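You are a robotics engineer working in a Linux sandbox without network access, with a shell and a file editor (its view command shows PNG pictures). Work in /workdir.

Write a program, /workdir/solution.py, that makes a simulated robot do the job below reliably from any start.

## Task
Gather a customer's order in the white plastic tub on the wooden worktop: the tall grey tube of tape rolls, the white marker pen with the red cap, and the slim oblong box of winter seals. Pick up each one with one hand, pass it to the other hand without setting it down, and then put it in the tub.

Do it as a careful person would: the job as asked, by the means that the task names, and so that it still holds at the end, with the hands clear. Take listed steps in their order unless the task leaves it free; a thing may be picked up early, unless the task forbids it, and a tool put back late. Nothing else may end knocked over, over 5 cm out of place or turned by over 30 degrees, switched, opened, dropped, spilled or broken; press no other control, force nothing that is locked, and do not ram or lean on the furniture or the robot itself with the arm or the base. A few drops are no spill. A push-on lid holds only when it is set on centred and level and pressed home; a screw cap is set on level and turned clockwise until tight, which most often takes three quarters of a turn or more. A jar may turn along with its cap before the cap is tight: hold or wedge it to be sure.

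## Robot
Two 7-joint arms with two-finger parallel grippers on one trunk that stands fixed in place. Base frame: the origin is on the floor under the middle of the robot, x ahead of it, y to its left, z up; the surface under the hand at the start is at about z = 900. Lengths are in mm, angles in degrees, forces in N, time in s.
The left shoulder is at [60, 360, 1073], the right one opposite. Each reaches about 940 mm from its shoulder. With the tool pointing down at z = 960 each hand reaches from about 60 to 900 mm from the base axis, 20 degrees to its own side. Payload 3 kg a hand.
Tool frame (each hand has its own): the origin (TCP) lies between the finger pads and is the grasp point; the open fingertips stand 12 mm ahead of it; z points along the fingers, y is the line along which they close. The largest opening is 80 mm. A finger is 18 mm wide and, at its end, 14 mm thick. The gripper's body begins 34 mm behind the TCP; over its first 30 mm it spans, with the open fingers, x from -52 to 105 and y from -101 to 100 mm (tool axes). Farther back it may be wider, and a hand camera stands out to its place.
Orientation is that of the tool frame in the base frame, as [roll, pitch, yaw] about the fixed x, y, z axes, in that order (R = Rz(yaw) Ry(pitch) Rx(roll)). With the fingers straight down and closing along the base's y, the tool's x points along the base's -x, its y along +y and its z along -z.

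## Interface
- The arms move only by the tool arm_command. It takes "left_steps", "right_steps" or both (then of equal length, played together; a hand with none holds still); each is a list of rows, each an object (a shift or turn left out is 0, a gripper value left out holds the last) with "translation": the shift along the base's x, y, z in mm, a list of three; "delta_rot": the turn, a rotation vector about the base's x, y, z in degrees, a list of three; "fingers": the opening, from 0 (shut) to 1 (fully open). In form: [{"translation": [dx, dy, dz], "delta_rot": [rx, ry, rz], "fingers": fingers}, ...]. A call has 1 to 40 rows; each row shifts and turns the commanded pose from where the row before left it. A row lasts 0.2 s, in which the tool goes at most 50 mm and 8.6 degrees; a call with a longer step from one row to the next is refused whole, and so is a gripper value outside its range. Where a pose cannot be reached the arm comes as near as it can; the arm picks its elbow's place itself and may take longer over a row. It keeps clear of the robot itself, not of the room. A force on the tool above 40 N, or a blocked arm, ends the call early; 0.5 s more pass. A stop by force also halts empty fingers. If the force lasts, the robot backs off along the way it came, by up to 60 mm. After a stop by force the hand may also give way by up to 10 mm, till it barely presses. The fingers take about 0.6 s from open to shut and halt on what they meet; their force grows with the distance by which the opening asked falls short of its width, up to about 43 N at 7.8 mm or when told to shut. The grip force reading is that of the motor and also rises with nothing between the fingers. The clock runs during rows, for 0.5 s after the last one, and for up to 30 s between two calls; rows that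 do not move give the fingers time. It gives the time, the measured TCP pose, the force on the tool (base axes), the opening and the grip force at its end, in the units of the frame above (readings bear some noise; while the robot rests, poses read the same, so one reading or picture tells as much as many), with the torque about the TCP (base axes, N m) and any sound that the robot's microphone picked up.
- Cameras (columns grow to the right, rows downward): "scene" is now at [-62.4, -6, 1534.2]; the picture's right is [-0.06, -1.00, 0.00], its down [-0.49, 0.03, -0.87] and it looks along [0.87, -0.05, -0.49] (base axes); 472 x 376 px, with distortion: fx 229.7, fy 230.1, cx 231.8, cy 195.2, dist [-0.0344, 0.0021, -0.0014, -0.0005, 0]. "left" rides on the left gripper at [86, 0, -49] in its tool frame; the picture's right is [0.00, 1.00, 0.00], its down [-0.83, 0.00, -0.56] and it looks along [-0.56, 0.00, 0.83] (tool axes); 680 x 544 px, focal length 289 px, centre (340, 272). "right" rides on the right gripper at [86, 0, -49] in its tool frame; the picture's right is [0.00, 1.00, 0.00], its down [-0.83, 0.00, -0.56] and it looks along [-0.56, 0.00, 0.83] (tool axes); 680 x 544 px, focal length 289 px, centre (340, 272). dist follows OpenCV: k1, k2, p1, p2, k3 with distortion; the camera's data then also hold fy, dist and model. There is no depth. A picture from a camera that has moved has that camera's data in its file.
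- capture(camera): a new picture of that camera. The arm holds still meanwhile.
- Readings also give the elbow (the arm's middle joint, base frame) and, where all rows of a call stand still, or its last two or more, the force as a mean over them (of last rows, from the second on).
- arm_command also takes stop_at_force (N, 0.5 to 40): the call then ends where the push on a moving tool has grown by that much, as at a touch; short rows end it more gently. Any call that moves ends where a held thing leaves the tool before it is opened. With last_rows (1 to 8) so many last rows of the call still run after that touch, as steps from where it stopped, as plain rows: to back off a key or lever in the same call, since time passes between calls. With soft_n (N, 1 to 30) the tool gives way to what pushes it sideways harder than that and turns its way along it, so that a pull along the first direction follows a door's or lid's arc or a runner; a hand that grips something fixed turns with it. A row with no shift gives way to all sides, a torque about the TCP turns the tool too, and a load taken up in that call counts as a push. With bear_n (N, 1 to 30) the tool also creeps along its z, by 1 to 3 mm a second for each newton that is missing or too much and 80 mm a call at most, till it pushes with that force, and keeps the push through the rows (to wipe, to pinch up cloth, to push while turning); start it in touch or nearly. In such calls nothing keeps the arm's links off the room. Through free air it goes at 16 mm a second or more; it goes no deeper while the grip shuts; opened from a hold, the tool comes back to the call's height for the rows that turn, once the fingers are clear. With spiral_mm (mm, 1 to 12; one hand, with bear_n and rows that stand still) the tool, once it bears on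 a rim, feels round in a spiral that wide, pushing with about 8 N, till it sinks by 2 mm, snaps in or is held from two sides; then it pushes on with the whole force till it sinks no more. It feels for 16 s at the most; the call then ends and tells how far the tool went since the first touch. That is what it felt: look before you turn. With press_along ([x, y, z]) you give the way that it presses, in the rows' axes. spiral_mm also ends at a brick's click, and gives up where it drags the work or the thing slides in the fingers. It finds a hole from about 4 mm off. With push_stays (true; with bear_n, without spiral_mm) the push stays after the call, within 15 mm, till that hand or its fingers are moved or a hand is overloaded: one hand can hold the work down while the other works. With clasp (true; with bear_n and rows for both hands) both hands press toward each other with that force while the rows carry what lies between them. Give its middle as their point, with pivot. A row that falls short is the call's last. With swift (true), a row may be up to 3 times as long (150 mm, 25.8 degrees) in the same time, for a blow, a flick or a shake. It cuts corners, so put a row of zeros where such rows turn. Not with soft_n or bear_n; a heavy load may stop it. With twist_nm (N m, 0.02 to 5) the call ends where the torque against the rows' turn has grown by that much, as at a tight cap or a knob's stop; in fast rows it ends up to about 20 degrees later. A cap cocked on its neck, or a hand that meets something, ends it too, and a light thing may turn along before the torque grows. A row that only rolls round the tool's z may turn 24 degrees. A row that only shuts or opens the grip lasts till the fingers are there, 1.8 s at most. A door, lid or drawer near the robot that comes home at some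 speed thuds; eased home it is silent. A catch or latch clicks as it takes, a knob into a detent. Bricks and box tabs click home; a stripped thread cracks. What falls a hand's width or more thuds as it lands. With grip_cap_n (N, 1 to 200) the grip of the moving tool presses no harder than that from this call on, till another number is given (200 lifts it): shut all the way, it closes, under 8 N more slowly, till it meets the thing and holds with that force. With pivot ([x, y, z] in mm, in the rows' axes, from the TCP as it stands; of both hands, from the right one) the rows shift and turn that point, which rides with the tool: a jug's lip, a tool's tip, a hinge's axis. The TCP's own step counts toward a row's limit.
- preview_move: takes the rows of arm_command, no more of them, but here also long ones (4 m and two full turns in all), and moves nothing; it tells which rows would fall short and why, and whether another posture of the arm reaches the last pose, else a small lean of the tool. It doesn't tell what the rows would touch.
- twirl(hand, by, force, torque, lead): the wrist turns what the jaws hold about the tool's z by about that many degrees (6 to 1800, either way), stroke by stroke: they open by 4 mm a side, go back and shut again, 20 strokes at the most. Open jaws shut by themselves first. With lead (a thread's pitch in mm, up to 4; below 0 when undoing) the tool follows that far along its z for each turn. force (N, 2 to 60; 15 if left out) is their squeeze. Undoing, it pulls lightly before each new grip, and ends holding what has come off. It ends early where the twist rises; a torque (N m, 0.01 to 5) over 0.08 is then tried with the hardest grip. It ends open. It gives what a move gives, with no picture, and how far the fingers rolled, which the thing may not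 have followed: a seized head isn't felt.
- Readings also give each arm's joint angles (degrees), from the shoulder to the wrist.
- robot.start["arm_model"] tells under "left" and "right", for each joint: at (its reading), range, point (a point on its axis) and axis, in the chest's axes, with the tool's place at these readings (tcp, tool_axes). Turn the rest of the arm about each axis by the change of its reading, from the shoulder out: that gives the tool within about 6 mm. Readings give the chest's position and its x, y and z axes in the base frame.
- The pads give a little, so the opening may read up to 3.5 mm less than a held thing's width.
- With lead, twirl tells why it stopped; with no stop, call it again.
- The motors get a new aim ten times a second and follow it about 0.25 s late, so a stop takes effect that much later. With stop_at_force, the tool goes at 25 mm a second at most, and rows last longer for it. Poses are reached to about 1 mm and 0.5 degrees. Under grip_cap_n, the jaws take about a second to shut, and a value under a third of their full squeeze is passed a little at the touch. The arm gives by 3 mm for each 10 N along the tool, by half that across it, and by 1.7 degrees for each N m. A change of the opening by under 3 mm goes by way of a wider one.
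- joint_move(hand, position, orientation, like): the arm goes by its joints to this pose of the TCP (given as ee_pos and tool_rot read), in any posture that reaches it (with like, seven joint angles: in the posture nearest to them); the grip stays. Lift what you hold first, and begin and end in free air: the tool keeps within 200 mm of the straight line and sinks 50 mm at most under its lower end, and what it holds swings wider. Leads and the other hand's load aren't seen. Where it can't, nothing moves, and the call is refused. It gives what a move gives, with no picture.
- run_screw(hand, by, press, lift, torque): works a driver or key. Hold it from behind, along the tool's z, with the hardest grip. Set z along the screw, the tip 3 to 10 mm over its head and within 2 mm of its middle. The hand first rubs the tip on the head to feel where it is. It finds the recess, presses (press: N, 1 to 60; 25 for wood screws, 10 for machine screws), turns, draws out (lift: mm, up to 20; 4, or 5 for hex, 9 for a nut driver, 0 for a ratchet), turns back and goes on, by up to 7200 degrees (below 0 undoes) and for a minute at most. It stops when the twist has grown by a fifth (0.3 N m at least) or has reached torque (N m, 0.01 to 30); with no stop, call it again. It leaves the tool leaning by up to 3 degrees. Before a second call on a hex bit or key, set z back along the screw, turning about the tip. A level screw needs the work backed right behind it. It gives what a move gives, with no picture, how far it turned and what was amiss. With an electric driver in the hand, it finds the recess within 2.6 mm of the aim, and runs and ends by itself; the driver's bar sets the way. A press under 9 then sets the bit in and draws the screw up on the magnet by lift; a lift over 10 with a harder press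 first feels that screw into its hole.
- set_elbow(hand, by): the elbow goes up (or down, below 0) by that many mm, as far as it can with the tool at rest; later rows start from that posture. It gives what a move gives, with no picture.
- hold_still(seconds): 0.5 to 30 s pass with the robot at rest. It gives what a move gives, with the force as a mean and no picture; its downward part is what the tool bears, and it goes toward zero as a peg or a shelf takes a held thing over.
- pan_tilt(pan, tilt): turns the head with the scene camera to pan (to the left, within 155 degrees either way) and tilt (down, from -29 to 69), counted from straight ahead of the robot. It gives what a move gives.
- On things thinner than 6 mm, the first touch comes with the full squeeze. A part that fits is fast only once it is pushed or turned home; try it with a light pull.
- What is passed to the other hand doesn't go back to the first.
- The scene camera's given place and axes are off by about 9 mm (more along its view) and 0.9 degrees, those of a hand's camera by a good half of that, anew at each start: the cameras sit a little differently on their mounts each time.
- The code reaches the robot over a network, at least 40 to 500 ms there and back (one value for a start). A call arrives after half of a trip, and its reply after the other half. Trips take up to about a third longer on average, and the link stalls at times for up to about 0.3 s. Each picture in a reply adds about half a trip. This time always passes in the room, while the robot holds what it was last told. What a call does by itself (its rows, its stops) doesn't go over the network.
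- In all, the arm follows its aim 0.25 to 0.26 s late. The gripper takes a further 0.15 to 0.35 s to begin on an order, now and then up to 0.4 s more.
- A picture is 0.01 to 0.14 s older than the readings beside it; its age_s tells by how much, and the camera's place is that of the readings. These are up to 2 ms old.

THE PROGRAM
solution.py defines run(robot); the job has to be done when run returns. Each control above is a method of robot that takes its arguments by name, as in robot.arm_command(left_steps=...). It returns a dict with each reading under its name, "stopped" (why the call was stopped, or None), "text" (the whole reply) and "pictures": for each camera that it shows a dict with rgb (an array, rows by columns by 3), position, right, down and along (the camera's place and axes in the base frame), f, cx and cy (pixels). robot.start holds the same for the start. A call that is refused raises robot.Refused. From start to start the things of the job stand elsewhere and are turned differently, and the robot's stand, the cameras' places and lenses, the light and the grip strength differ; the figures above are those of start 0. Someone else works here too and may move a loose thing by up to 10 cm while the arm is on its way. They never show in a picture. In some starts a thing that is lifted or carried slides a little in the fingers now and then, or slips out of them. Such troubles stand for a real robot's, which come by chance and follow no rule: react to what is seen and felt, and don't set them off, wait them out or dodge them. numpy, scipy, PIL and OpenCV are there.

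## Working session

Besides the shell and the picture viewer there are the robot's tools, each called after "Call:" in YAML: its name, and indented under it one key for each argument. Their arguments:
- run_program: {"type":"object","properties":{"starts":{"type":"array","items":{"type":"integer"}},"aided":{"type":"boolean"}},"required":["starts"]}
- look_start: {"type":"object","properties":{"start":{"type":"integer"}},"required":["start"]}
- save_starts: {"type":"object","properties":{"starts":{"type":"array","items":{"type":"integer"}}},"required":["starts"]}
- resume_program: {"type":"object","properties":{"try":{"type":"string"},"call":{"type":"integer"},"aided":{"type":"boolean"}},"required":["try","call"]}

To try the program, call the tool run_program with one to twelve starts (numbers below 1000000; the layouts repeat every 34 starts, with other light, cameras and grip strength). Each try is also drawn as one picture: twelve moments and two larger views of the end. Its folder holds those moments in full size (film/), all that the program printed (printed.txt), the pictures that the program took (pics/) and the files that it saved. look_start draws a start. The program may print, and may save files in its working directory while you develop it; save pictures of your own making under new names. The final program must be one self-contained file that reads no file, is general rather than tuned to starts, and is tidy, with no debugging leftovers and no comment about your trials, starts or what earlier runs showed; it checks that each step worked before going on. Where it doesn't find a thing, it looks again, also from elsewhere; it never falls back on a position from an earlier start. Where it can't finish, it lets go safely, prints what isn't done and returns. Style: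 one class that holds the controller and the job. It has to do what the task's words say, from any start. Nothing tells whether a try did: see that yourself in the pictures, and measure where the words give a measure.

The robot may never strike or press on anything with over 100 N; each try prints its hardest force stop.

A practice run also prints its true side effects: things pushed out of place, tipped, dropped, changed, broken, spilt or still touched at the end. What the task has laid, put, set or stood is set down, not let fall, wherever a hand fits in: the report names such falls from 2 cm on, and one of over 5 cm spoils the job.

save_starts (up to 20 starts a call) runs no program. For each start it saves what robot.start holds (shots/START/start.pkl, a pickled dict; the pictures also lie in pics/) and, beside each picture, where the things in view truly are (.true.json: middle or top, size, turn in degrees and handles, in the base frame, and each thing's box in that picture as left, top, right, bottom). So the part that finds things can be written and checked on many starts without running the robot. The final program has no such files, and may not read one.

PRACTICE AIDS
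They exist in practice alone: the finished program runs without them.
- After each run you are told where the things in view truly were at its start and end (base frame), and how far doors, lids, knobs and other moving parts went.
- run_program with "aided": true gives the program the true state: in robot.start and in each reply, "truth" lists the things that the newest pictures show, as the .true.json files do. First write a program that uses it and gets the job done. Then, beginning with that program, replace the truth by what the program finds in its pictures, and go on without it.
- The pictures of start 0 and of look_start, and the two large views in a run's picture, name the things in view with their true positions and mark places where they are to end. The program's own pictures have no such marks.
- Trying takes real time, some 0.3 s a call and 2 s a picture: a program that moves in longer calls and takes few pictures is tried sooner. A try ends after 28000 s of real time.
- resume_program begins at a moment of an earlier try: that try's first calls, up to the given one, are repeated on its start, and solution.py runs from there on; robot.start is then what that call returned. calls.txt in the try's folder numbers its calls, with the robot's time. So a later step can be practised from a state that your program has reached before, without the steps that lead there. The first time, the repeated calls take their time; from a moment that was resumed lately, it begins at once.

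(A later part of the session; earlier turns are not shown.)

```bash
cd /workdir && ls && ls src dev runs | head -80 && wc -l src/*.py dev/*.py && cat src/1_head.py src/2_vision.py
```

```text
dev
pics
runs
shots
solution.py
src
start0
tools_list.py
dev:
F.npy
build.py
cam.py
chroma.py
f1.txt
f2.txt
fake.py
fake_all.txt
hooks.py
joints.py
pads.py
prog.py
replay.py
t23.py
t_start.py
t_tub.py
wood.py

runs:
003_start0
004_start16
005_start50
005_start84
006_start84
007_start16
007_start17
007_start19
007_start22
007_start5
007_start50

src:
1_head.py
2_vision.py
3_see.py
4_plan.py
5_move.py
6_job.py
   274 src/1_head.py
   150 src/2_vision.py
   269 src/3_see.py
   352 src/4_plan.py
   122 src/5_move.py
   207 src/6_job.py
     6 dev/build.py
    40 dev/cam.py
    12 dev/chroma.py
    51 dev/fake.py
   142 dev/hooks.py
     8 dev/joints.py
    43 dev/pads.py
  1374 dev/prog.py
    31 dev/replay.py
    12 dev/t23.py
    29 dev/t_start.py
    16 dev/t_tub.py
    24 dev/wood.py
  3162 total
"""Packs a tape tube, a marker pen and a seal box into a tub, passing each from hand to hand.

Lengths are in mm and angles in degrees. A pose is a 4 x 4 matrix, and most helpers take whole
stacks of poses. The long axis of every thing is the z axis of its pose.
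"""
from collections import namedtuple
from types import SimpleNamespace

import cv2
import numpy as np
from scipy.optimize import least_squares
from scipy.spatial.transform import Rotation

# A prism along z whose cross-section is a rectangle with rounded corners.
Solid = namedtuple("Solid", "half corner")

ORDER = ("tube", "pen", "box")
SHAPES = {
    "tube": Solid((26.0, 26.0, 89.0), 26.0),
    "pen": Solid((9.0, 9.0, 67.5), 9.0),
    "box": Solid((30.0, 9.0, 62.5), 0.0),
    "tub": Solid((106.0, 106.0, 2.0), 45.0),  # the rim alone
}
# The ways in which each can rest: (turn about x, turn about y, height of its middle).
RESTS = {
    "tube": ((0, 0, 89.0), (0, 90, 26.0)),
    "pen": ((0, 90, 9.0),),
    "box": ((0, 90, 30.0), (90, 0, 9.0), (0, 0, 62.5)),
    "tub": ((0, 0, 108.0),),
}

RECOGNISED = 0.36  # the least quality of a fit that counts as the thing itself
IN_TUB = 0.2  # the same against the tub's pale inside
INFEASIBLE = 25.0  # a plan that costs more is not carried out

TOP = 900.0  # height of the worktop
FLOOR = TOP + 4.0  # of the tub
RIM = TOP + 110.0
UP = np.array([0.0, 0.0, 1.0])

OTHER = {"left": "right", "right": "left"}
SIDE = {"left": 1.0, "right": -1.0}
SHOULDER = {"left": np.array([60.0, 360.0, 1073.0]), "right": np.array([60.0, -360.0, 1073.0])}
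UPPER_ARM, FOREARM, WRIST_OFFSET, WRIST_TO_TCP = 326.6, 392.8, 88.0, 207.0
FULL_GAP = 80.0
RELEASE = 24.0  # by how much the jaws open to let go
HOVER = 70.0  # how far from a grip a hand stops to look
CAMERA_AT, CAMERA_ALONG = np.array([86.0, 0.0, -49.0]), np.array([-0.56, 0.0, 0.83])  # in the tool frame
# Where the left hand goes to look over the worktop (x, y, z, heading); the right one mirrors it.
VIEWPOINTS = ((570, 190, 1340, 0), (620, 470, 1290, -35), (490, 170, 1260, 0), (660, 170, 1240, 35))
# Palm, rear block, camera and its stalk, as (middle, half size) in the tool frame.
HAND_BODY = (((0, 0, -46), (26, 101, 12)), ((0, 0, -84), (32, 103, 28)),
             ((-41, 0, -55), (11, 15, 20)), ((88, 0, -51), (17, 14, 17)),
             ((52, 0, -68), (22, 6, 12)))
# Points on the top, bottom and inner edge of a fully open finger pad, as its camera sees them.
PAD_EDGES = np.array([[9.0, 45.0, 9.3], [-9.0, 45.0, -5.2], [-8.0, 40.0, 9.8]])


# ---------------------------------------------------------------- geometry

def unit(v):
    return v / np.maximum(np.linalg.norm(v, axis=-1, keepdims=True), 1e-9)


def dot(a, b):
    return np.sum(a * b, axis=-1, keepdims=True)


def ramp(value, start, full):
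    """0 up to `start`, 1 at `full`, and rising as a square."""
    return np.maximum((value - start) / (full - start), 0.0) ** 2


def shift(x=0.0, y=0.0, z=0.0):
    offset = np.stack(np.broadcast_arrays(x, y, z), axis=-1)
    pose = np.tile(np.eye(4), offset.shape[:-1] + (1, 1))
    pose[..., :3, 3] = offset
    return pose


def turn(axis, angle):
    angle = np.radians(angle)
    i, j = {"x": (1, 2), "y": (2, 0), "z": (0, 1)}[axis]
    pose = np.tile(np.eye(4), np.shape(angle) + (1, 1))
    pose[..., i, i] = pose[..., j, j] = np.cos(angle)
    pose[..., j, i] = np.sin(angle)
    pose[..., i, j] = -np.sin(angle)
    return pose


def spin(rotvec):
    """The turn by a rotation vector in degrees."""
    pose = np.tile(np.eye(4), np.shape(rotvec)[:-1] + (1, 1))
    pose[..., :3, :3] = Rotation.from_rotvec(rotvec, degrees=True).as_matrix()
    return pose


def swing(a, b):
    """Rotation vector of the least turn that takes direction a to direction b."""
    axis = np.cross(a, b)
    angle = np.arctan2(np.linalg.norm(axis, axis=-1, keepdims=True), dot(a, b))
    return unit(axis) * np.degrees(angle)


def tight(room, wanted, least):
    """Cost of a clearance: none from `wanted` on, prohibitive under `least`."""
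    return 3 * ramp(room, wanted, least) + 10 * ramp(room, least, least - 3)


def moved(pose, offset):
    pose = np.array(np.broadcast_arrays(pose, np.zeros(np.shape(offset)[:-1] + (4, 4)))[0])
    pose[..., :3, 3] += offset
    return pose


def turned(pose, rotation):
    """The pose turned about its own origin by a rotation given in the outer frame."""
    result = rotation @ pose
    result[..., :3, 3] = pose[..., :3, 3]
    return result


def inverse(pose):
    return np.linalg.inv(pose)


def transform(pose, points):
    return points @ np.swapaxes(pose[..., :3, :3], -1, -2) + pose[..., None, :3, 3]


def rotvec_between(a, b):
    return Rotation.from_matrix(b[..., :3, :3] @ np.swapaxes(a[..., :3, :3], -1, -2)).as_rotvec(True)


def close(a, b, length, angle):
    """Whether two poses differ by less than a length and an angle."""
    return np.linalg.norm((a - b)[:3, 3]) < length and np.linalg.norm(rotvec_between(a, b)) < angle


def resting(rest, x, y, yaw):
    about_x, about_y, height = rest
    return shift(x, y, TOP + height) @ turn("z", yaw) @ turn("x", about_x) @ turn("y", about_y)


def outline(solid):
    """Corners of the polygon that stands for the solid's cross-section, anticlockwise."""
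    (half_x, half_y, _), radius = solid
    corners = []
    for quarter, (sx, sy) in enumerate(((1, 1), (-1, 1), (-1, -1), (1, -1))):
        for angle in np.radians(90 * quarter + np.arange(11.25, 90, 22.5)) if radius else (0.0,):
            corners.append([sx * (half_x - radius) + 1.01 * radius * np.cos(angle),
                            sy * (half_y - radius) + 1.01 * radius * np.sin(angle)])
    return np.array(corners)


def corners_of(solid):
    ring, half_z = outline(solid), solid.half[2]
    return np.vstack([np.c_[ring, np.full(len(ring), z)] for z in (-half_z, half_z)])


def lowered(poses, solid, height):
    """The poses shifted up or down so that the solid's lowest point is at a height."""
    lowest = transform(poses, corners_of(solid))[..., 2].min(axis=-1, keepdims=True)
    return moved(poses, (height - lowest) * UP)


def surface(solid, spacing):
    """Points spread over the solid's surface."""
    axes = [np.linspace(-h, h, int(np.ceil(2 * h / spacing)) + 1) for h in solid.half]
    points = np.stack(np.meshgrid(*axes), axis=-1).reshape(-1, 3)
    points = points[np.any(np.abs(points) >= np.array(solid.half) - 1e-6, axis=1)]
    if solid.corner:
        points[:, :2] = unit(points[:, :2]) * np.abs(points[:, :2]).max(axis=1, keepdims=True)
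    return points


def extruded(across, along):
    """Signed distance to a prism, from those to its cross-section and to its ends."""
    outside = np.sqrt(np.maximum(across, 0) ** 2 + np.maximum(along, 0) ** 2)
    return outside + np.minimum(np.maximum(across, along), 0)


def distance(solid, points):
    """Signed distance to the solid from points in its own frame."""
    (half_x, half_y, half_z), radius = solid
    x, y, z = (np.abs(points[..., k]) for k in range(3))
    return extruded(extruded(x - (half_x - radius), y - (half_y - radius)) - radius, z - half_z)


def beyond_wall(tub, points):
    """How far points lie outside the inner face of the tub's tapering wall, or of its extension."""
    local = transform(inverse(tub), points)
    depth = np.clip(RIM - points[..., 2], 0.0, RIM - TOP)
    x, y = (np.abs(local[..., k]) - 61.0 + 0.075 * depth for k in range(2))
    return extruded(x, y) - 35.0 + 0.05 * depth


def tub_distance(tub, points):
    return extruded(np.abs(beyond_wall(tub, points) - 5.0) - 5.0, points[..., 2] - RIM)


def hand_parts(gap):
    """The boxes that make up a hand, as (middle, solid) in the tool frame; fingers come first."""
    parts = [part for side in (-1, 1) for part in (
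        ((0, side * (gap / 2 + 7), 3), (9, 7, 9)), ((0, side * (gap / 2 + 17), -20), (10, 10, 14)))]
    return [(np.array(middle, float), Solid(half, 0.0)) for middle, half in parts + list(HAND_BODY)]


def hand_points(gap):
    parts = hand_parts(gap)
    spacings = (18, 28, 18, 28, 16, 50, 30, 18, 24)
    return np.vstack([middle + surface(solid, s) for (middle, solid), s in zip(parts, spacings)])


def hand_distance(parts, points):
    return np.min([distance(solid, points - middle) for middle, solid in parts], axis=0)


def posture(hand, tools):
    """The elbow-up posture of an arm for tool poses.

    Gives its strain (0 at ease, over 10 at a limit), the wrist's roll, and balls round its links.
    """
    mirror = np.array([1.0, -SIDE[hand], 1.0])
    x, z = tools[..., :3, 0] * mirror, tools[..., :3, 2] * mirror
    hub = (tools[..., :3, 3] - SHOULDER[hand]) * mirror - WRIST_TO_TCP * z
    fore = unit(unit(hub) * [1.0, 1.0, 0.0] - 0.1 * UP)
    for _ in range(5):
        out = unit(fore - dot(fore, z) * z)
        wrist = hub - WRIST_OFFSET * out
        span = np.linalg.norm(wrist, axis=-1, keepdims=True)
        line = wrist / span
        lift = unit(UP - dot(UP, line) * line)
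        length = np.clip(span, 150.0, UPPER_ARM + FOREARM - 3.0)
        bend = np.arccos((FOREARM ** 2 + length ** 2 - UPPER_ARM ** 2) / (2 * FOREARM * length))
        dip = bend + np.radians(12.1)
        fore = np.cos(dip) * line - np.sin(dip) * lift
    under = -np.sin(dip) * line - np.cos(dip) * lift
    twist = np.degrees(np.arctan2(dot(z, np.cross(fore, under)), dot(z, under)))[..., 0]
    flex = np.degrees(np.arccos(np.clip(dot(z, fore), -1, 1)))[..., 0]
    roll = np.degrees(np.arctan2(dot(x, np.cross(out, z)), -dot(x, out)))[..., 0]
    roll = (roll + 225.0) % 360.0 - 225.0
    span = span[..., 0]
    strain = (ramp(span, 660, 710) + 10 * ramp(span, 710, 718) + ramp(span, 380, 330)
              + ramp(np.abs(twist), 90, 110) + 2 * ramp(flex, 40, 15) + 10 * ramp(flex, 15, 8)
              + ramp(flex, 125, 140))
    elbow = wrist - FOREARM * (np.cos(bend) * line - np.sin(bend) * lift)
    bulge = unit(np.cross(out, z))
    balls = [elbow, 0.65 * elbow + 0.35 * wrist, 0.3 * elbow + 0.7 * wrist + 30 * bulge, wrist,
             wrist + 75 * bulge, hub - 35 * z, hub + 20 * z, hub + 70 * z]
    return SimpleNamespace(
        strain=strain, roll=roll, roll_strain=ramp(np.abs(roll + 45), 135, 144),
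        balls=np.stack(balls, axis=-2) * mirror + SHOULDER[hand],
        radii=np.array([85.0, 70, 70, 62, 58, 55, 55, 68]))


def promising(cost, guesses, count):
    return guesses[np.argsort(cost(guesses))[:count]]


def minimise(cost, guesses, rng, rounds=4, count=200):
    """Cross-entropy search from a cloud of guesses; gives the best parameters and their cost."""
    costs = cost(guesses)
    for _ in range(rounds):
        best = np.argsort(costs)[:max(count // 12, 8)]
        guesses, costs = guesses[best], costs[best]
        pairs = rng.integers(len(best), size=(3, count))
        trials = (guesses[pairs[0] // 2] + rng.uniform(0.1, 0.8, (count, 1))
                  * (guesses[pairs[1]] - guesses[pairs[2]])
                  + rng.normal(size=(count, guesses.shape[1])) * 0.25 * guesses.std(axis=0))
        guesses, costs = np.vstack([guesses, trials]), np.r_[costs, cost(trials)]
    return guesses[np.argmin(costs)], costs.min()


# ---------------------------------------------------------------- pictures

def pad_edges(rgb):
    """Top row, bottom row and innermost column of each dark finger pad, or None if unclear."""
    grey = cv2.GaussianBlur(rgb.astype(np.float32).mean(axis=2), (0, 0), 0.7)

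    def step(profile, low, high):
        slope = np.gradient(profile)
        k = low + slope[low:high].argmax()
        curve = min(slope[k - 1] - 2 * slope[k] + slope[k + 1], -1e-6)
        return k + np.clip(0.5 * (slope[k - 1] - slope[k + 1]) / curve, -1, 1)

    edges = []
    for flipped in (False, True):
        image = grey[:, ::-1] if flipped else grey
        mean = cv2.blur(image, (35, 55))[350:470, 140:260]
        row, column = np.add(np.unravel_index(mean.argmin(), mean.shape), (350, 140))
        window = image[row - 55:row + 55, column - 25:column + 45]
        dark = window < mean.min() + 0.35 * (np.percentile(window, 85) - mean.min())
        dark = cv2.morphologyEx(dark.astype(np.uint8), cv2.MORPH_OPEN, np.ones((5, 5), np.uint8))
        count, _, stats, _ = cv2.connectedComponentsWithStats(dark)
        if count < 2:
            return None
        left, _, width, _, _ = stats[1 + stats[1:, 4].argmax()]
        inner = column - 26 + left + width
        level = np.sqrt(image)
        top = step(-level[:, inner - 24:inner - 11].mean(axis=1), row - 55, row - 20)
        bottom = step(level[:, inner - 34:inner - 18].mean(axis=1), int(top) + 65, int(top) + 92)
        inner = step(level[int(top) + 19:int(top) + 30].mean(axis=0), inner - 5, inner + 6)
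        edges += [top, bottom, grey.shape[1] - 1 - inner if flipped else inner]
    return np.array(edges)


def camera_pose(picture):
    pose = shift(*picture["position"])
    pose[:3, :3] = np.c_[picture["right"], picture["down"], picture["along"]]
    return pose


def project(view, points):
    """Pixel columns, rows and depths of points."""
    local = (points - view.pose[:3, 3]) @ view.pose[:3, :3]
    depth = np.maximum(local[..., 2], 5.0)
    return (view.f * local[..., 0] / depth + view.cx - 0.5,
            view.f * local[..., 1] / depth + view.cy - 0.5, depth)


def sample(image, u, v):
    """Interpolated pixel values; 0 outside the picture."""
    count = u.size
    maps = [np.resize(np.clip(a, -9, 9999).astype(np.float32), (count // 512 + 1, 512)) for a in (u, v)]
    values = cv2.remap(image, *maps, cv2.INTER_LINEAR)
    return values.reshape((-1,) + image.shape[2:])[:count].reshape(u.shape + image.shape[2:])


def paint(mask, view, points, value, margin):
    """Paints the convex hull of points into a mask."""
    u, v, depth = project(view, points)
    if np.sum(depth > 5) >= 3:
        hull = cv2.convexHull(np.clip(np.c_[u, v], -4000, 4000)[depth > 5].astype(np.int32))
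        cv2.fillConvexPoly(mask, hull, value)
        cv2.polylines(mask, [hull], True, value, 2 * margin + 1)


def colour_layers(rgb):
    """Log brightness, yellowness and redness, the last two freed of the brightness."""
    red, green, blue = cv2.split(np.log(cv2.GaussianBlur(rgb.astype(np.float32), (0, 0), 0.6) + 6))
    light = (red + green + blue) / 3 - 5
    return cv2.merge([light, (red + green) / 2 - blue + 0.08 * light, red - green])


def smoothed(view, width):
    if width not in view.smoothed:
        view.smoothed[width] = cv2.GaussianBlur(view.layers, (0, 0), 0.6 * width)
    return view.smoothed[width]


def edge_samples(solid):
    """Short pieces of a solid's edges, each with the two faces that meet there."""
    ring, half_z = outline(solid), solid.half[2]
    sides = np.roll(ring, -1, axis=0) - ring
    normals = np.vstack([np.c_[unit(sides[:, ::-1] * [1, -1]), np.zeros(len(ring))], -UP, UP])
    offsets = np.r_[dot(normals[:-2, :2], ring)[:, 0], half_z, half_z]
    middles, pieces, faces = [], [], []
    for k, (corner, side) in enumerate(zip(ring, sides)):
        for start, edge, pair in (([*corner, -half_z], [0, 0, 2 * half_z], (k, (k - 1) % len(ring))),
                                  ([*corner, -half_z], [*side, 0], (k, len(ring))),
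                                  ([*corner, half_z], [*side, 0], (k, len(ring) + 1))):
            count = int(np.ceil(np.linalg.norm(edge) / 9))
            for fraction in (np.arange(count) + 0.5) / count:
                middles.append(np.add(start, np.multiply(edge, fraction)))
                pieces.append(np.divide(edge, count))
                faces.append(pair)
    return SimpleNamespace(normals=normals, offsets=offsets, middles=np.array(middles),
                           pieces=np.array(pieces), faces=np.array(faces).T)


EDGES = {name: edge_samples(solid) for name, solid in SHAPES.items()}


def outline_match(name, poses, view, visible, blur):
    """How well the silhouette of a thing at each pose lies on an outline in a view.

    Gives the match (up to 1 against bare wood, up to 0.5 against anything else) summed over the
    visible part of the silhouette, and the share that this part has.
    """
    edges = EDGES[name]
    local = inverse(view.pose) @ poses
    eye = -np.einsum("nji,nj->ni", local[:, :3, :3], local[:, :3, 3])
    facing = eye @ edges.normals.T > edges.offsets
    pose, piece = np.nonzero(facing[:, edges.faces[0]] != facing[:, edges.faces[1]])
    rotation, origin = local[pose, :3, :3], local[pose, :3, 3]
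    point = np.einsum("nij,nj->ni", rotation, edges.middles[piece]) + origin
    along = np.einsum("nij,nj->ni", rotation, edges.pieces[piece])
    depth = np.maximum(point[:, 2:], 15.0)
    pixel = view.f * point[:, :2] / depth + (view.cx - 0.5, view.cy - 0.5)
    normal = np.cross(point, along)
    length = np.linalg.norm(normal[:, :2], axis=1) / np.linalg.norm(point, axis=1)
    normal = unit(normal[:, :2] * -np.sign(dot(normal, origin)))
    scale = view.f / max(np.median(np.linalg.norm(local[:, :3, 3], axis=1)), 60.0)
    width = int(2 ** np.clip(np.round(np.log2(blur * scale)), 0, 3))
    layers = smoothed(view, width)
    inside, outside, beyond = (sample(layers, *(pixel + k * width * normal).T) for k in (-1, 1, 2.5))
    jump = inside - outside
    wood = np.clip((0.2 - beyond[:, 3]) / 0.1, 0, 1)
    any_edge = np.tanh(np.linalg.norm(jump[:, :3] * (0.7, 1.5, 1.5), axis=1) / 0.25)
    busy = np.tanh(np.linalg.norm((outside - beyond)[:, :3] * (0.7, 1.5, 1.5), axis=1) / 0.25)
    match = wood * np.tanh(jump[:, 3] / 0.15) + (1 - wood) * 0.6 * (any_edge - 0.5 * busy)
    weight = length * sample(visible, *pixel.T) * (depth[:, 0] > 15)
    total = np.bincount(pose, length, len(poses)) + 1e-6
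    return (np.bincount(pose, weight * match, len(poses)) / total,
            np.bincount(pose, weight, len(poses)) / total)


def marking_match(name, poses, view, visible, share):
    """A bonus for what lies within the outline: the pen's red ends, the tub's pale inside."""
    if name == "pen":
        u, v, _ = project(view, transform(poses, np.outer([-62, -50, -35, -8, 8, 35, 50, 62], UP)))
        red = np.clip(sample(view.layers[..., 2].copy(), u, v) / 0.25 - 1, 0, 1) * sample(visible, u, v)
        pattern = np.array([0.2, 0.3, 0.3, -0.4, -0.4, -0.3, -0.2, 0.2])
        return 0.3 * (np.maximum(red @ pattern, red @ pattern[::-1]) - 0.7 * share)
    if name == "tub":
        ring = np.c_[outline(SHAPES[name]), np.zeros(16)]
        u, v, _ = project(view, transform(poses, np.vstack([0.85 * ring, 0.6 * ring])))
        pale = np.clip(sample(smoothed(view, 2), u, v)[..., 3] / 0.1, 0, 1)
        weight = sample(visible, u, v)
        return 0.5 * np.mean(weight * (pale - 0.6) * (weight > 0.6), axis=1)
    return 0.0
```

```bash
cd /workdir && cat src/3_see.py src/4_plan.py
```

```text
class OrderPacker:
    """Controls the two arms and does the job. A step that goes wrong raises RuntimeError."""

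    def __init__(self, robot):
        self.robot = robot
        self.rng = np.random.default_rng(0)
        self.measured, self.gap, self.joints, self.elbow, self.force = {}, {}, {}, {}, {}
        self.read(robot.start)
        self.tool = dict(self.measured)  # as commanded
        self.mount = {hand: np.eye(4) for hand in OTHER}  # each camera's offset from its given place
        self.wood = {}  # the worktop's colour in each camera
        self.worktop = None  # its least and greatest x and y
        self.places = {}  # poses of the tub and of the things that are at rest
        self.packed = set()  # what lies in the tub
        self.held = None  # name, hand and pose in that hand of what is carried
        self.givers = {}  # for each thing that has been passed, the hand that gave it
        self.blocked = []  # spots over the tub where the way down was not free

    def read(self, reply):
        for hand in OTHER:
            pose = shift(*reply[f"{hand}_ee_pos"])
            pose[:3, :3] = Rotation.from_euler("xyz", reply[f"{hand}_tool_rot"], True).as_matrix()
            self.measured[hand] = pose
            self.gap[hand] = reply[f"{hand}_finger_gap"]
            self.joints[hand] = reply[f"{hand}_joint angles"]
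            self.elbow[hand] = np.array(reply[f"{hand}_elbow"])
            self.force[hand] = np.array(reply[f"{hand}_ft_force"])

    def carries(self, hand):
        return self.held is not None and self.held.hand == hand

    # ------------------------------------------------------------ seeing

    def calibrate(self, hand, picture):
        """Finds how a camera sits on its mount from where it sees the open finger pads."""
        edges = pad_edges(picture["rgb"])
        if edges is None:
            return False
        pads = transform(self.measured[hand], np.vstack([PAD_EDGES * (1, -1, 1), PAD_EDGES]))
        view = SimpleNamespace(f=picture["f"], cx=picture["cx"], cy=picture["cy"])

        def misfit(p):
            view.pose = camera_pose(picture) @ shift(*p[:3]) @ spin(p[3:])
            u, v, _ = project(view, pads)
            seen = np.array([v[0], v[1], u[2], v[3], v[4], u[5]])
            return np.r_[(seen - edges) / 0.7, p[:3] / 4.0, p[3:] / 0.3]

        fit = least_squares(misfit, np.zeros(6))
        if np.abs(fit.fun[:6]).max() > 3:
            return False
        self.mount[hand] = shift(*fit.x[:3]) @ spin(fit.x[3:])
        return True

    def view_of(self, hand, picture):
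        """Prepares a picture: colours relative to the wood's, and the parts the robot covers."""
        view = SimpleNamespace(pose=camera_pose(picture) @ self.mount[hand], f=picture["f"],
                               cx=picture["cx"], cy=picture["cy"], smoothed={}, robot=[])
        layers = colour_layers(picture["rgb"])
        view.free = np.ones(layers.shape[:2], np.float32)
        for middle, solid in hand_parts(self.gap[hand])[:5]:
            paint(view.free, view, transform(self.measured[hand], middle + surface(solid, 12)), 0, 3)
        view.free[:4] = view.free[-4:] = view.free[:, :4] = view.free[:, -4:] = 0
        other = OTHER[hand]
        for middle, solid in hand_parts(self.gap[other]):
            view.robot.append(transform(self.measured[other], middle + corners_of(solid)))
        arm = posture(other, self.measured[other])
        ball = unit(surface(Solid((1, 1, 1), 0), 1))
        view.robot += [middle + radius * ball for middle, radius in zip(arm.balls, arm.radii)]

        low, high = self.worktop or ((550, -400), (950, 400))
        grid = np.mgrid[low[0]:high[0]:6.0, low[1]:high[1]:6.0, TOP:TOP + 1].reshape(3, -1).T
        u, v, _ = project(view, grid)
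        colours = sample(layers, u, v)[sample(view.free, u, v) > 0.5, 1:]
        if hand not in self.wood:
            self.wood[hand] = np.median(colours, axis=0)
        colours = colours[np.abs(colours - self.wood[hand]).max(axis=1) < 0.15]
        wood = np.median(colours, axis=0) if len(colours) > 200 else self.wood[hand]
        layers[..., 1:] -= wood
        foreign = np.clip(np.maximum(-layers[..., 1], layers[..., 2] - 0.1), -0.03, 0.45)
        view.layers = np.dstack([layers, foreign])
        return view

    def look(self, hand):
        return self.view_of(hand, self.robot.capture(camera=hand)["pictures"][hand])

    def visible(self, view, name, near=None):
        """Mask of where nothing known hides a thing that lies near a point, or anywhere."""
        eye = view.pose[:3, 3]
        covers = list(view.robot)
        covers += [transform(pose, corners_of(SHAPES[other])) for other, pose in self.places.items()
                   if other not in (name, "tub")]
        if self.held and self.held.name != name:
            covers.append(transform(self.carried(), corners_of(SHAPES[self.held.name])))
        if near is not None:
            covers = [points for points in covers
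                      if np.linalg.norm(points.mean(axis=0) - eye) < np.linalg.norm(near - eye)]
        if name != "tub" and "tub" in self.places:
            tub, ring = self.places["tub"], outline(SHAPES["tub"])
            rings = [transform(tub, np.c_[ring * size, np.full(len(ring), z)])
                     for size, z in ((1.0, 2), (0.9, 2), (0.83, -108))]
            if near is None or (near[2] < RIM and beyond_wall(tub, near[None])[0] > 0
                                and np.linalg.norm(tub[:2, 3] - eye[:2]) < np.linalg.norm((near - eye)[:2])):
                covers.append(np.vstack(rings))
            elif near[2] < RIM:
                for k in range(len(ring)):
                    wall = np.vstack([points[[k - 1, k]] for points in rings])
                    outward = np.cross(wall[1] - wall[0], wall[0] - wall[4])
                    if outward @ (eye - wall[0]) > 0 > outward @ (near - wall[0]):
                        covers.append(wall)
        mask = np.full_like(view.free, 0.5)
        for grown, value in ((8, 0.0), (-8, 1.0)):  # the worktop's own edge is no evidence
            low, high = self.worktop[0] - grown, self.worktop[1] + grown
            paint(mask, view, np.mgrid[low[0]:high[0]:30j, low[1]:high[1]:60j, TOP:TOP + 1].reshape(3, -1).T, value, 0)
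        if name != "tub" and "tub" in self.places and near is not None \
                and beyond_wall(self.places["tub"], near[None])[0] < 0:
            mask[:] = 1.0
        for points in covers:
            paint(mask, view, points, 0, 2)
        return mask * view.free

    def match(self, name, poses, views, masks, blur):
        """The match of poses with all views, and the mean share of the silhouette that is seen."""
        score = seen = 0.0
        for view, mask in zip(views, masks):
            outline_score, share = outline_match(name, poses, view, mask, blur)
            score, seen = score + outline_score + marking_match(name, poses, view, mask, share), seen + share
        return score / len(views), seen / len(views)

    def fit(self, name, views, poses_of, spread, masks=None, count=300, stiffness=0.0):
        """Fits a thing's pose to views; `poses_of` turns parameters near zero into poses."""
        spread = np.array(spread, float)
        if masks is None:
            near = poses_of(np.zeros((1, len(spread))))[0, :3, 3]
            masks = [self.visible(view, name, near) for view in views]
        best = np.zeros(len(spread))
        for blur, width in ((5.0, 1.0), (2.5, 0.35), (1.0, 0.12)):
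            def cost(p):
                score, seen = self.match(name, poses_of(p), views, masks, blur)
                return -score - 0.25 * (1 - seen) + stiffness * np.sum((p / spread) ** 2, axis=1)

            guesses = best + self.rng.normal(size=(count, len(spread))) * spread * width
            guesses[0] = best
            best, _ = minimise(cost, guesses, self.rng, rounds=len(spread), count=100)
            count = 120
        pose = poses_of(best[None])
        score, seen = (value[0] for value in self.match(name, pose, views, masks, 1.5))
        return SimpleNamespace(pose=pose[0], quality=score / (seen + 0.03), seen=seen,
                               merit=score + 0.25 * (1 - seen))

    def fit_resting(self, name, pose, views, spread=6.0, masks=None):
        """Fits a thing's place and turn on the worktop, from near a pose."""
        turns = not (name == "tube" and abs(pose[2, 2]) > 0.9)

        def poses_of(p):
            return moved(turned(pose, turn("z", p[:, 2] * turns)), p * (1, 1, 0))

        return self.fit(name, views, poses_of, (spread, spread, spread), masks)

    def search(self, name, views, around=None):
        """Looks for a thing all over the worktop in each way that it can rest, or around a pose."""
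        masks = [self.visible(view, name) for view in views]
        (low, high), solid, rests = self.worktop, SHAPES[name], RESTS[name]
        step, from_wall = (10.0, 100.0) if name == "tub" else (5.0, 20.0)
        spots = np.mgrid[low[0]:high[0] - from_wall:step, low[1]:high[1]:step].reshape(2, -1).T
        if around is not None:
            spots = spots[np.linalg.norm(spots - around[:2, 3], axis=1) < 120]
            rests = [rest for rest in rests if abs(TOP + rest[2] - around[2, 3]) < 1]
        cross = 0.5 * solid.half[1] * np.array([[1, 0, 0], [-1, 0, 0], [0, 1, 0], [0, -1, 0]])
        core = surface(Solid(np.multiply(solid.half, 0.6), 0), 1e3)

        def filled(points):
            hits = seen = 0.0
            for view, mask in zip(views, masks):
                u, v, _ = project(view, points)
                weight = sample(mask, u, v)
                hits, seen = hits + weight * (sample(smoothed(view, 1), u, v)[..., 3] > 0.12), seen + weight
            return hits.sum(axis=-1) / (seen.sum(axis=-1) + 0.3)

        fits = []
        for rest in rests:
            x, y = spots[filled(np.c_[spots, np.full(len(spots), TOP + rest[2])][:, None] + cross) > 0.6].T
            if len(x) == 0:
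                continue
            yaws = [0.0] if name == "tube" and rest[1] == 0 else np.arange(0, 90 if name == "tub" else 180, 11.25)
            poses = resting(rest, x[:, None], y[:, None], yaws).reshape(-1, 4, 4)
            poses = poses[np.argsort(-filled(transform(poses, core)))[:4000]]
            score, _ = self.match(name, poses, views, masks, 5.0)
            for _ in range(2):
                pose = poses[score.argmax()]
                fits.append(self.fit_resting(name, pose, views, 4.0, masks))
                score[np.linalg.norm(poses[:, :3, 3] - pose[:3, 3], axis=1) < 40] = -1
        return max((fit for fit in fits if fit.quality > RECOGNISED and fit.seen > 0.25),
                   key=lambda fit: fit.merit, default=None)

    def measure_worktop(self, views):
        """Finds the rectangle of wood from views that show its near and far edge."""
        xs, ys = np.arange(300.0, 1300.0, 4.0), np.arange(-900.0, 900.0, 4.0)
        grid = np.stack(np.meshgrid(xs, ys, [TOP], indexing="ij"), axis=-1)[:, :, 0]
        wood = seen = 0.0
        for view in views:
            u, v, _ = project(view, grid)
            weight = sample(view.free, u, v)
            wood, seen = wood + weight * (sample(smoothed(view, 2), u, v)[..., 3] < 0.12), seen + weight
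        rows = np.nonzero(wood.sum(axis=1) > 0.4 * seen.sum(axis=1) + 1)[0]
        if len(rows) < 50:
            raise RuntimeError("the worktop is not seen")
        rows = max(np.split(rows, np.nonzero(np.diff(rows) > 15)[0] + 1), key=len)
        columns = np.nonzero(wood[rows].sum(axis=0) > 0.5 * seen[rows].sum(axis=0) + 10)[0]
        self.worktop = (np.array([xs[rows[0]], ys[columns[0]]]), np.array([xs[rows[-1]], ys[columns[-1]]]))


    def search_tub(self, name, views, expected=None):
        """Looks for a thing that stands, leans or lies in the tub, first where it is expected."""
        tub, solid = self.places["tub"], SHAPES[name]
        masks = [self.visible(view, name, np.r_[tub[:2, 3], FLOOR + 20]) for view in views]

        def fit_near(pose):
            def poses_of(p):
                poses = moved(turned(pose, spin(p[:, 2:])), np.c_[p[:, :2], np.zeros(len(p))])
                return lowered(poses, solid, FLOOR)

            return self.fit(name, views, poses_of, (5, 5, 4, 4, 4), masks, stiffness=0.001)

        fits = [] if expected is None else [fit_near(expected)]
        if not fits or fits[0].quality < IN_TUB:
            x, y, heading, lean, roll = self.rng.uniform((-80, -80, -180, -10, 0), (80, 80, 180, 115, 180), (60000, 5)).T
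            lean = lean.clip(0, 90)
            poses = lowered(shift(tub[0, 3] + x, tub[1, 3] + y) @ turn("z", heading) @ turn("y", lean)
                            @ turn("z", 90 * np.round(roll / 90)), solid, FLOOR)
            points = transform(poses, surface(solid, 65.0))
            room = np.where(points[..., 2] < RIM, -beyond_wall(tub, points), 99.0).min(axis=1)
            poses = poses[(room > -4) & ((room < 8) | (lean % 90 == 0))][:8000]
            score, _ = self.match(name, poses, views, masks, 4.0)
            fits += [fit_near(pose) for pose in poses[np.argsort(-score)[:4]]]
        return max((fit for fit in fits if fit.quality > IN_TUB and fit.seen > 0.25),
                   key=lambda fit: fit.quality * min(fit.seen, 0.6), default=None)

    def recheck(self, views):
        """Measures anew what rests on the worktop in good view, and forgets what is gone."""
        for name, pose in list(self.places.items()):
            steep = [view for view in views if unit(view.pose[:3, 3] - pose[:3, 3])[2] > 0.42]
            if name in self.packed or not steep:
                continue
            masks = [self.visible(view, name, pose[:3, 3]) for view in steep]
            if self.match(name, pose[None], steep, masks, 1.5)[1][0] * len(steep) < 0.45:
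                continue
            here, elsewhere = self.fit_resting(name, pose, steep, 5.0, masks), self.search(name, steep, pose)
            fit = elsewhere if elsewhere and elsewhere.merit > here.merit + 0.06 else here
            if fit.quality > RECOGNISED:
                self.places[name] = fit.pose
            else:
                del self.places[name]

    def measure_hold(self, views):
        """Measures how the carried thing sits in the jaws, where it can have slid and turned."""
        held = self.held

        def poses_of(p):
            x, y, z, roll, pitch, yaw = p.T
            return (self.measured[held.hand] @ shift(x, y, z) @ turn("y", pitch) @ turn("x", roll)
                    @ turn("z", yaw) @ held.pose)

        fit = self.fit(held.name, views, poses_of, (4, 1, 4, 0.7, 4, 0.7), stiffness=0.006)
        if fit.quality < 0.5:
            wide = self.fit(held.name, views, poses_of, (14, 1, 14, 0.7, 22, 0.7), count=2500, stiffness=0.006)
            fit = wide if wide.quality > fit.quality + 0.08 else fit
        if fit.quality > 0.25:
            held.pose = inverse(self.measured[held.hand]) @ fit.pose
< truncated lines 269-380 >
...lds, easing):
        """Cost of setting a thing down in the tub at these poses, and the tool's ways down to them.

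        On the way down the thing leans towards the hand by up to `easing` more, to spare the reach.
        """
        solid = SHAPES[name]
        foot = things @ shift(z=solid.half[2])
        axis = unit(np.cross(foot[:, :3, 3] - SHOULDER[hand], UP))
        way = np.stack([lowered(turned(foot, spin(axis * (easing * share)[:, None])) @ shift(z=-solid.half[2]),
                                solid, FLOOR + share * (RIM + 22 - FLOOR)) for share in (1.0, 0.7, 0.35, 0.0)], axis=1)
        load = self.room(transform(way[:, 1:], surface(solid, 12.0 if name == "pen" else 18.0)), name).min(axis=-1)
        way = way @ inverse(holds)[:, None]
        tools, width = way[:, -1], 2 * solid.half[1]
        closed, arm = self.arm_room(hand, way[:, 1:], width, name, 1.8)
        away = moved(tools, 25 * unit(UP - tools[:, :3, 2]))
        opened, _ = self.arm_room(hand, np.stack([tools, away], axis=1), width + RELEASE, name, 1.8)
        hover = posture(hand, way[:, 0])
        return (tight(np.minimum(closed.min(axis=1), opened.min(axis=1)), 16, 5)
                + tight(load[:, :2].min(axis=1), 11, 4) + tight(load[:, 2], 7 if name == "pen" else 11, 3)
                + hover.strain + hover.roll_strain + arm.strain[:, 0] / 2), way

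    def plan_put(self, name, hand, hold=None, like=None):
        """Chooses where a thing is set down in the tub and, unless given, how the hand holds it.

        Tube and box are stood on end, the tube far off; the pen is leant into a corner.
        With `like`, an earlier plan is adjusted where that will do.
        """
        solid, tub = SHAPES[name], self.places["tub"]
        outward = unit((tub[:3, 3] - SHOULDER[hand]) * (1, 1, 0))
        bearing = np.degrees(np.arctan2(outward[1], outward[0]))
        corners, sparse = corners_of(solid), surface(solid, 45.0)
        diagonals = np.array([[1, 1], [1, -1], [-1, 1], [-1, -1]]) @ tub[:2, :2].T / np.sqrt(2)

        def puts(p):
            x, y, lean_x, lean_y, heading, angle, depth, _ = p.T
            offset = -16 * np.sin(np.radians(angle)) * (name == "box")
            holds = turn("y", angle) @ shift(-offset, 0, solid.half[2] - depth)
            if hold is not None:
                holds = np.broadcast_to(hold, holds.shape)
            things = (shift(tub[0, 3] + x, tub[1, 3] + y) @ spin(np.c_[-lean_y, lean_x, 0 * x])
                      @ turn("z", bearing + heading) @ turn("y", 180) @ shift(z=-solid.half[2]))
            return lowered(things, solid, FLOOR), holds

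        def ease(p):
            foot, lean, (angle, depth, easing) = p[:, :2], p[:, 2:4], p.T[5:]
            things, holds = puts(p)
            tools, tilt = things @ inverse(holds), np.linalg.norm(lean, axis=1)
            arm = posture(hand, tools)
            cost = arm.strain + arm.roll_strain + 0.3 * ramp(np.abs(arm.roll), 0, 150) + ramp(np.abs(easing), 0, 25)
            cost += tight(-beyond_wall(tub, (things @ shift(z=solid.half[2]))[:, :3, 3]), 14, 8) + ramp(tilt, 40, 43)
            if name == "tube":
                cost += 2 * ramp(tilt, 0, 8) + 10 * ramp(tilt, 11, 13) + 2.5 - foot @ outward[:2] / 25
            elif name == "pen":
                at_rim = foot + (RIM - FLOOR) * np.tan(np.radians(lean))
                amiss = (ramp(np.linalg.norm(foot[:, None] - 76 * diagonals, axis=-1), 3, 14)
                         + ramp(np.linalg.norm(at_rim[:, None] - 104 * diagonals, axis=-1), 2, 9)).min(axis=1)
                cost += 8 * amiss / (amiss + 8)
            else:
                edgewise, flatwise = np.degrees(np.arcsin(np.abs(things[:, 2, :2]))).T
                cost += ramp(edgewise, 2, 16) + ramp(flatwise, 0, 4)
            for spot in self.blocked:
                cost += 3 * ramp(np.linalg.norm(tools[:, :2, 3] - spot, axis=1), 50, 15)
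            if hold is None:
                cost += ramp(angle, 0, 45) + ramp(angle, 0, -25) + 10 * ramp(np.abs(angle), 58, 62)
                cost += ramp(depth, 18, 10) + ramp(depth, 18, 20) + 10 * ramp(depth, 7, 5)
            return cost

        def rough(p):
            things, holds = puts(p)
            load = self.room(transform(things, sparse), name).min(axis=1)
            body = self.room(transform(things @ inverse(holds), hand_points(20.0)[::5]), name).min(axis=1)
            return ease(p) + tight(load, 8, -2) + tight(body, 16, 2)

        def cost(p):
            things, holds = puts(p)
            palm = hand_distance(hand_parts(FULL_GAP)[4:], transform(holds, corners)).min(axis=1)
            return ease(p) + tight(palm, 9, 4) * (hold is None) + self.put_cost(name, hand, things, holds, p[:, 7])[0]

        def plan(guesses, cost):
            best, least = minimise(cost, guesses, self.rng, rounds=9, count=100)
            things, holds = puts(best[None])
            _, way = self.put_cost(name, hand, things, holds, best[None, 7])
            return SimpleNamespace(thing=things[0], hold=holds[0], way=way[0], choice=best, cost=least)

        if like is not None:
            spread = np.array([6.0, 6, 3, 3, 5, 1, 1, 3])
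            adjusted = plan(like.choice + self.rng.normal(size=(100, 8)) * spread,
                            lambda p: cost(p) + 0.05 * np.sum(((p - like.choice) / spread) ** 2, axis=1))
            if adjusted.cost < min(like.cost + 4, INFEASIBLE):
                return adjusted
        count = 24000
        guesses = self.rng.uniform((-90, -90, -6, -6, -180, -50, 8, 0), (90, 90, 6, 6, 180, 58, 19, 25), (count, 8))
        guesses[::2, 4] *= 0.3
        if name != "tube":
            along = np.radians(bearing + guesses[:, 4:5] - (0, 90))
            guesses[:, 2:4] = 0.3 * guesses[:, 2:4] + np.cos(along) * 35 * self.rng.uniform(-1, 1, (count, 1)) ** 3
        if name == "pen":
            corner = diagonals[self.rng.integers(4, size=count // 2)]
            guesses[:count // 2, :4] = np.c_[76 * corner, 15 * corner] + self.rng.normal(size=(count // 2, 4)) * (3, 3, 1.5, 1.5)
        things, holds = puts(guesses)
        strain = np.maximum(posture(hand, things @ inverse(holds)).strain, 10) + self.rng.uniform(size=count)
        return plan(promising(rough, guesses[np.argsort(strain)[:count // 2]], 500), cost)

    def plan_pass(self, hold, gap):
        """Chooses where the hands meet, and how the taker comes at the free end to get `hold`."""
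        name, giver = self.held.name, self.held.hand
        taker, solid = OTHER[giver], SHAPES[name]
        if self.held.pose[:3, 3] @ self.held.pose[:3, 2] > 0:
            self.held.pose = self.held.pose @ turn("y", 180)  # the free end is the one at -z
        release = min(self.gap[giver] + RELEASE, FULL_GAP)
        rolls = np.arange(0.0, 361.0, 180.0 if name == "box" else 10.0)
        grips = turn("z", rolls) @ inverse(hold)
        between = self.held.pose @ grips
        way = np.stack([between, between @ shift(z=-25.0), shift(z=25.0) @ between], axis=1)
        crowding = tight(hand_distance(hand_parts(release), transform(way, hand_points(gap))).min(axis=(1, 2)), 30, 8)
        points = surface(solid, 26.0)
        towards = -90.0 * SIDE[taker]

        def meetings(p):
            x, y, z, heading, pitch, roll, relative = p.T
            things = shift(x, y, z) @ turn("z", towards + heading) @ turn("y", 90 + pitch) @ turn("z", roll)
            k = np.round(relative % 360 / rolls[1]).astype(int)
            return things, things @ inverse(self.held.pose), things @ grips[k], k

        def ease(p):
            things, givers, takers, k = meetings(p)
            cost = crowding[k] + 1.5 * self.bad_landing(things[:, :3, 3])
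            for hand, tools, weight in ((giver, givers, 2.0), (taker, takers, 0.8)):
                arm = posture(hand, tools)
                sight = unit(things[:, :3, 3] - transform(tools, CAMERA_AT[None])[:, 0])
                cost += arm.strain + arm.roll_strain + 0.3 * ramp(np.abs(arm.roll), 0, 150)
                cost += weight * np.minimum(ramp(sight[:, 2], -0.75, -0.3), 2)
                ground = things[:, 0, 3] + sight[:, 0] * (things[:, 2, 3] - TOP) / np.maximum(-sight[:, 2], 0.3)
                cost += weight * np.minimum(ramp(ground - self.worktop[0][0], 120, 20), 2)
            return cost + np.linalg.norm(rotvec_between(self.tool[giver], givers), axis=1) / 200

        def cost(p):
            things, givers, takers, _ = meetings(p)
            load = transform(things, points)
            least = np.minimum(self.room(load), load[..., 2] - TOP).min(axis=1)
            total = ease(p)
            for hand, tools, opening in ((giver, givers, release), (taker, takers, gap)):
                room, arm = self.arm_room(hand, tools[:, None] @ shift(z=np.array([0.0, -HOVER])), opening)
                least = np.minimum(least, room.min(axis=1))
                total += (arm.strain + arm.roll_strain)[:, 1] / 2
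            links = self.apart(taker, takers, gap, givers, release)[1]
            below = np.c_[things[:, :2, 3], np.full(len(p), TOP + 10)]
            return total + tight(least, 45, 15) + tight(links, 50, 15) + ramp(self.room(below), 100, 40).clip(0, 2)

        near = self.worktop[0][0]
        guesses = self.rng.uniform((near + 60, -330, TOP + 80, -70, -55, -180, 0),
                                   (near + 300, 330, TOP + 300, 70, 55, 180, 360), (20000, 7))
        best, least = minimise(cost, promising(ease, guesses, 300), self.rng, rounds=8, count=100)
        _, givers, takers, k = meetings(best[None])
        return SimpleNamespace(giver=givers[0], taker=takers[0], grip=grips[k[0]], cost=least)

    def plan_aside(self):
        """Chooses a tool pose at which the carried thing rests on a free part of the worktop."""
        hand, hold, solid = self.held.hand, self.held.pose, SHAPES[self.held.name]
        down = turn("y", 180)
        axis = (down @ hold)[:3, 2]
        level = turned(down, spin(swing(axis, np.sign(axis[2]) * UP if abs(axis[2]) > 0.6 else unit(axis * (1, 1, 0)))))
        (near, right), (_, left) = self.worktop
        x, y, heading = self.rng.uniform((near + 90, right + 150, -180), (near + 350, left - 150, 180), (1500, 3)).T
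        things = lowered(shift(x, y) @ turn("z", heading) @ level @ hold, solid, TOP)
        tools = things @ inverse(hold)
        room, arm = self.arm_room(hand, tools, FULL_GAP)
        around = self.room(transform(things, corners_of(solid))).min(axis=1)
        return tools[np.argmin(arm.strain + arm.roll_strain + tight(room, 30, 8) + ramp(around, 140, 50)
                               + self.bad_landing(things[:, :3, 3]) + ramp(SIDE[hand] * y, 0, -200))]

    def plan_view(self, hand, side):
        """Chooses a tool pose whose camera looks steeply into the tub from one side."""
        middle = np.r_[self.places["tub"][:2, 3], FLOOR]
        x, y, z, heading, pitch = self.rng.uniform((-260, 0, 200, -90, -40), (60, 160, 360, 90, 20), (3000, 5)).T
        tools = shift(*(middle + np.c_[x, side * y, z]).T) @ turn("z", heading) @ turn("y", 180 + pitch)
        sight = unit(middle - transform(tools, CAMERA_AT[None])[:, 0])
        room, arm = self.arm_room(hand, tools, FULL_GAP)
        aim = dot(sight, tools[:, :3, :3] @ CAMERA_ALONG)[:, 0]
        return tools[np.argmin(arm.strain + arm.roll_strain + tight(room, 60, 25) + ramp(aim, 0.97, 0.9)
                               + ramp(sight[:, 2], -0.97, -0.85) + ramp(side * sight[:, 1], -0.25, -0.1))]

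    def plan_path(self, hand, goal, gap):
        """A clear way to a pose: away from the start, across while turning, and in to the goal."""
        start, other = self.tool[hand], OTHER[hand]
        first = posture(hand, start).roll
        first += 360 * np.round((self.joints[hand][6] - first) / 360)
        last = posture(hand, goal).roll
        tilt = swing(start[:3, 2], goal[:3, 2])
        load = np.empty((0, 3))
        if self.carries(hand):
            load = transform(self.held.pose, surface(SHAPES[self.held.name], 18.0))

        def paths(p, ends, middle):
            vias = []
            for pose, (rise, draw, back) in ((start, np.abs(p.T[:3])), (goal, np.abs(p.T[3:]))):
                inward = unit((SHOULDER[hand] - pose[:3, 3]) * (1, 1, 0))
                vias.append(pose[:3, 3] + np.outer(rise, UP) + np.outer(draw, inward) - np.outer(back, pose[:3, 2]))
            few, many = np.arange(1, ends + 1) / ends, np.arange(1, middle + 1) / middle
            legs = ((start[:3, 3], vias[0], np.r_[0, few]), (vias[0], vias[1], many), (vias[1], goal[:3, 3], few))
            points = np.concatenate([np.reshape(a, (-1, 1, 3)) + (b - a)[:, None] * t[:, None] for a, b, t in legs], 1)
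            share = np.r_[np.zeros(ends + 1), many, np.ones(ends)]
            tools = moved(spin(np.outer(share, tilt)) @ moved(start, -start[:3, 3]), points)
            roll = np.unwrap(posture(hand, tools).roll, period=360)
            roll += first - roll[:, :1]
            extra = first + share * (last - first) - roll
            extra -= extra[:, :1]
            return tools @ turn("z", -SIDE[hand] * extra)

        def rooms(tools):
            room, arm = self.arm_room(hand, tools, gap)
            points = transform(tools, np.vstack([hand_points(gap)[:40], load]))
            room = np.minimum(room, np.minimum(self.room(points), points[..., 2] - TOP).min(axis=-1))
            room = np.minimum(room, np.minimum(*self.apart(hand, tools, gap, self.measured[other], self.gap[other])))
            if len(load):
                local = transform(inverse(self.measured[other]) @ tools, load)
                room = np.minimum(room, hand_distance(hand_parts(self.gap[other]), local).min(axis=-1))
            elif self.held:
                local = transform(inverse(self.carried()) @ tools, hand_points(gap))
                room = np.minimum(room, distance(SHAPES[self.held.name], local).min(axis=-1))
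            return room, arm.strain

        def cost(p):
            tools = paths(p, 2, 12)
            room, strain = rooms(tools)
            wanted = np.minimum(room[:, [0, -1]].min(axis=1), 30.0)
            total = np.linalg.norm(np.diff(tools[..., :3, 3], axis=1), axis=-1).sum(axis=1) / 250
            total += 3 * ramp(room, 45, 15).clip(0, 3).mean(axis=1) + 3 * ramp(room.min(axis=1) - wanted, -2, -10)
            total += np.maximum(strain.max(axis=1) - strain[:, [0, -1]].max(axis=1), 0)
            if len(load):
                total += self.bad_landing((tools @ self.held.pose)[..., :3, 3], not self.held.passed).mean(axis=1)
            return total

        guesses = self.rng.uniform(0, 1, (50, 6)) ** 3 * (220, 160, 120, 220, 160, 120)
        guesses[0] = 0
        best, _ = minimise(cost, guesses, self.rng, rounds=2, count=25)
        tools = paths(best[None], 3, 24)
        room, _ = rooms(tools)
        if room.min() < min(room[0, 0] - 3, room[0, -1] - 3, 8):
            raise RuntimeError(f"no clear way for the {hand} hand")
        return list(tools[0, 1:])
```

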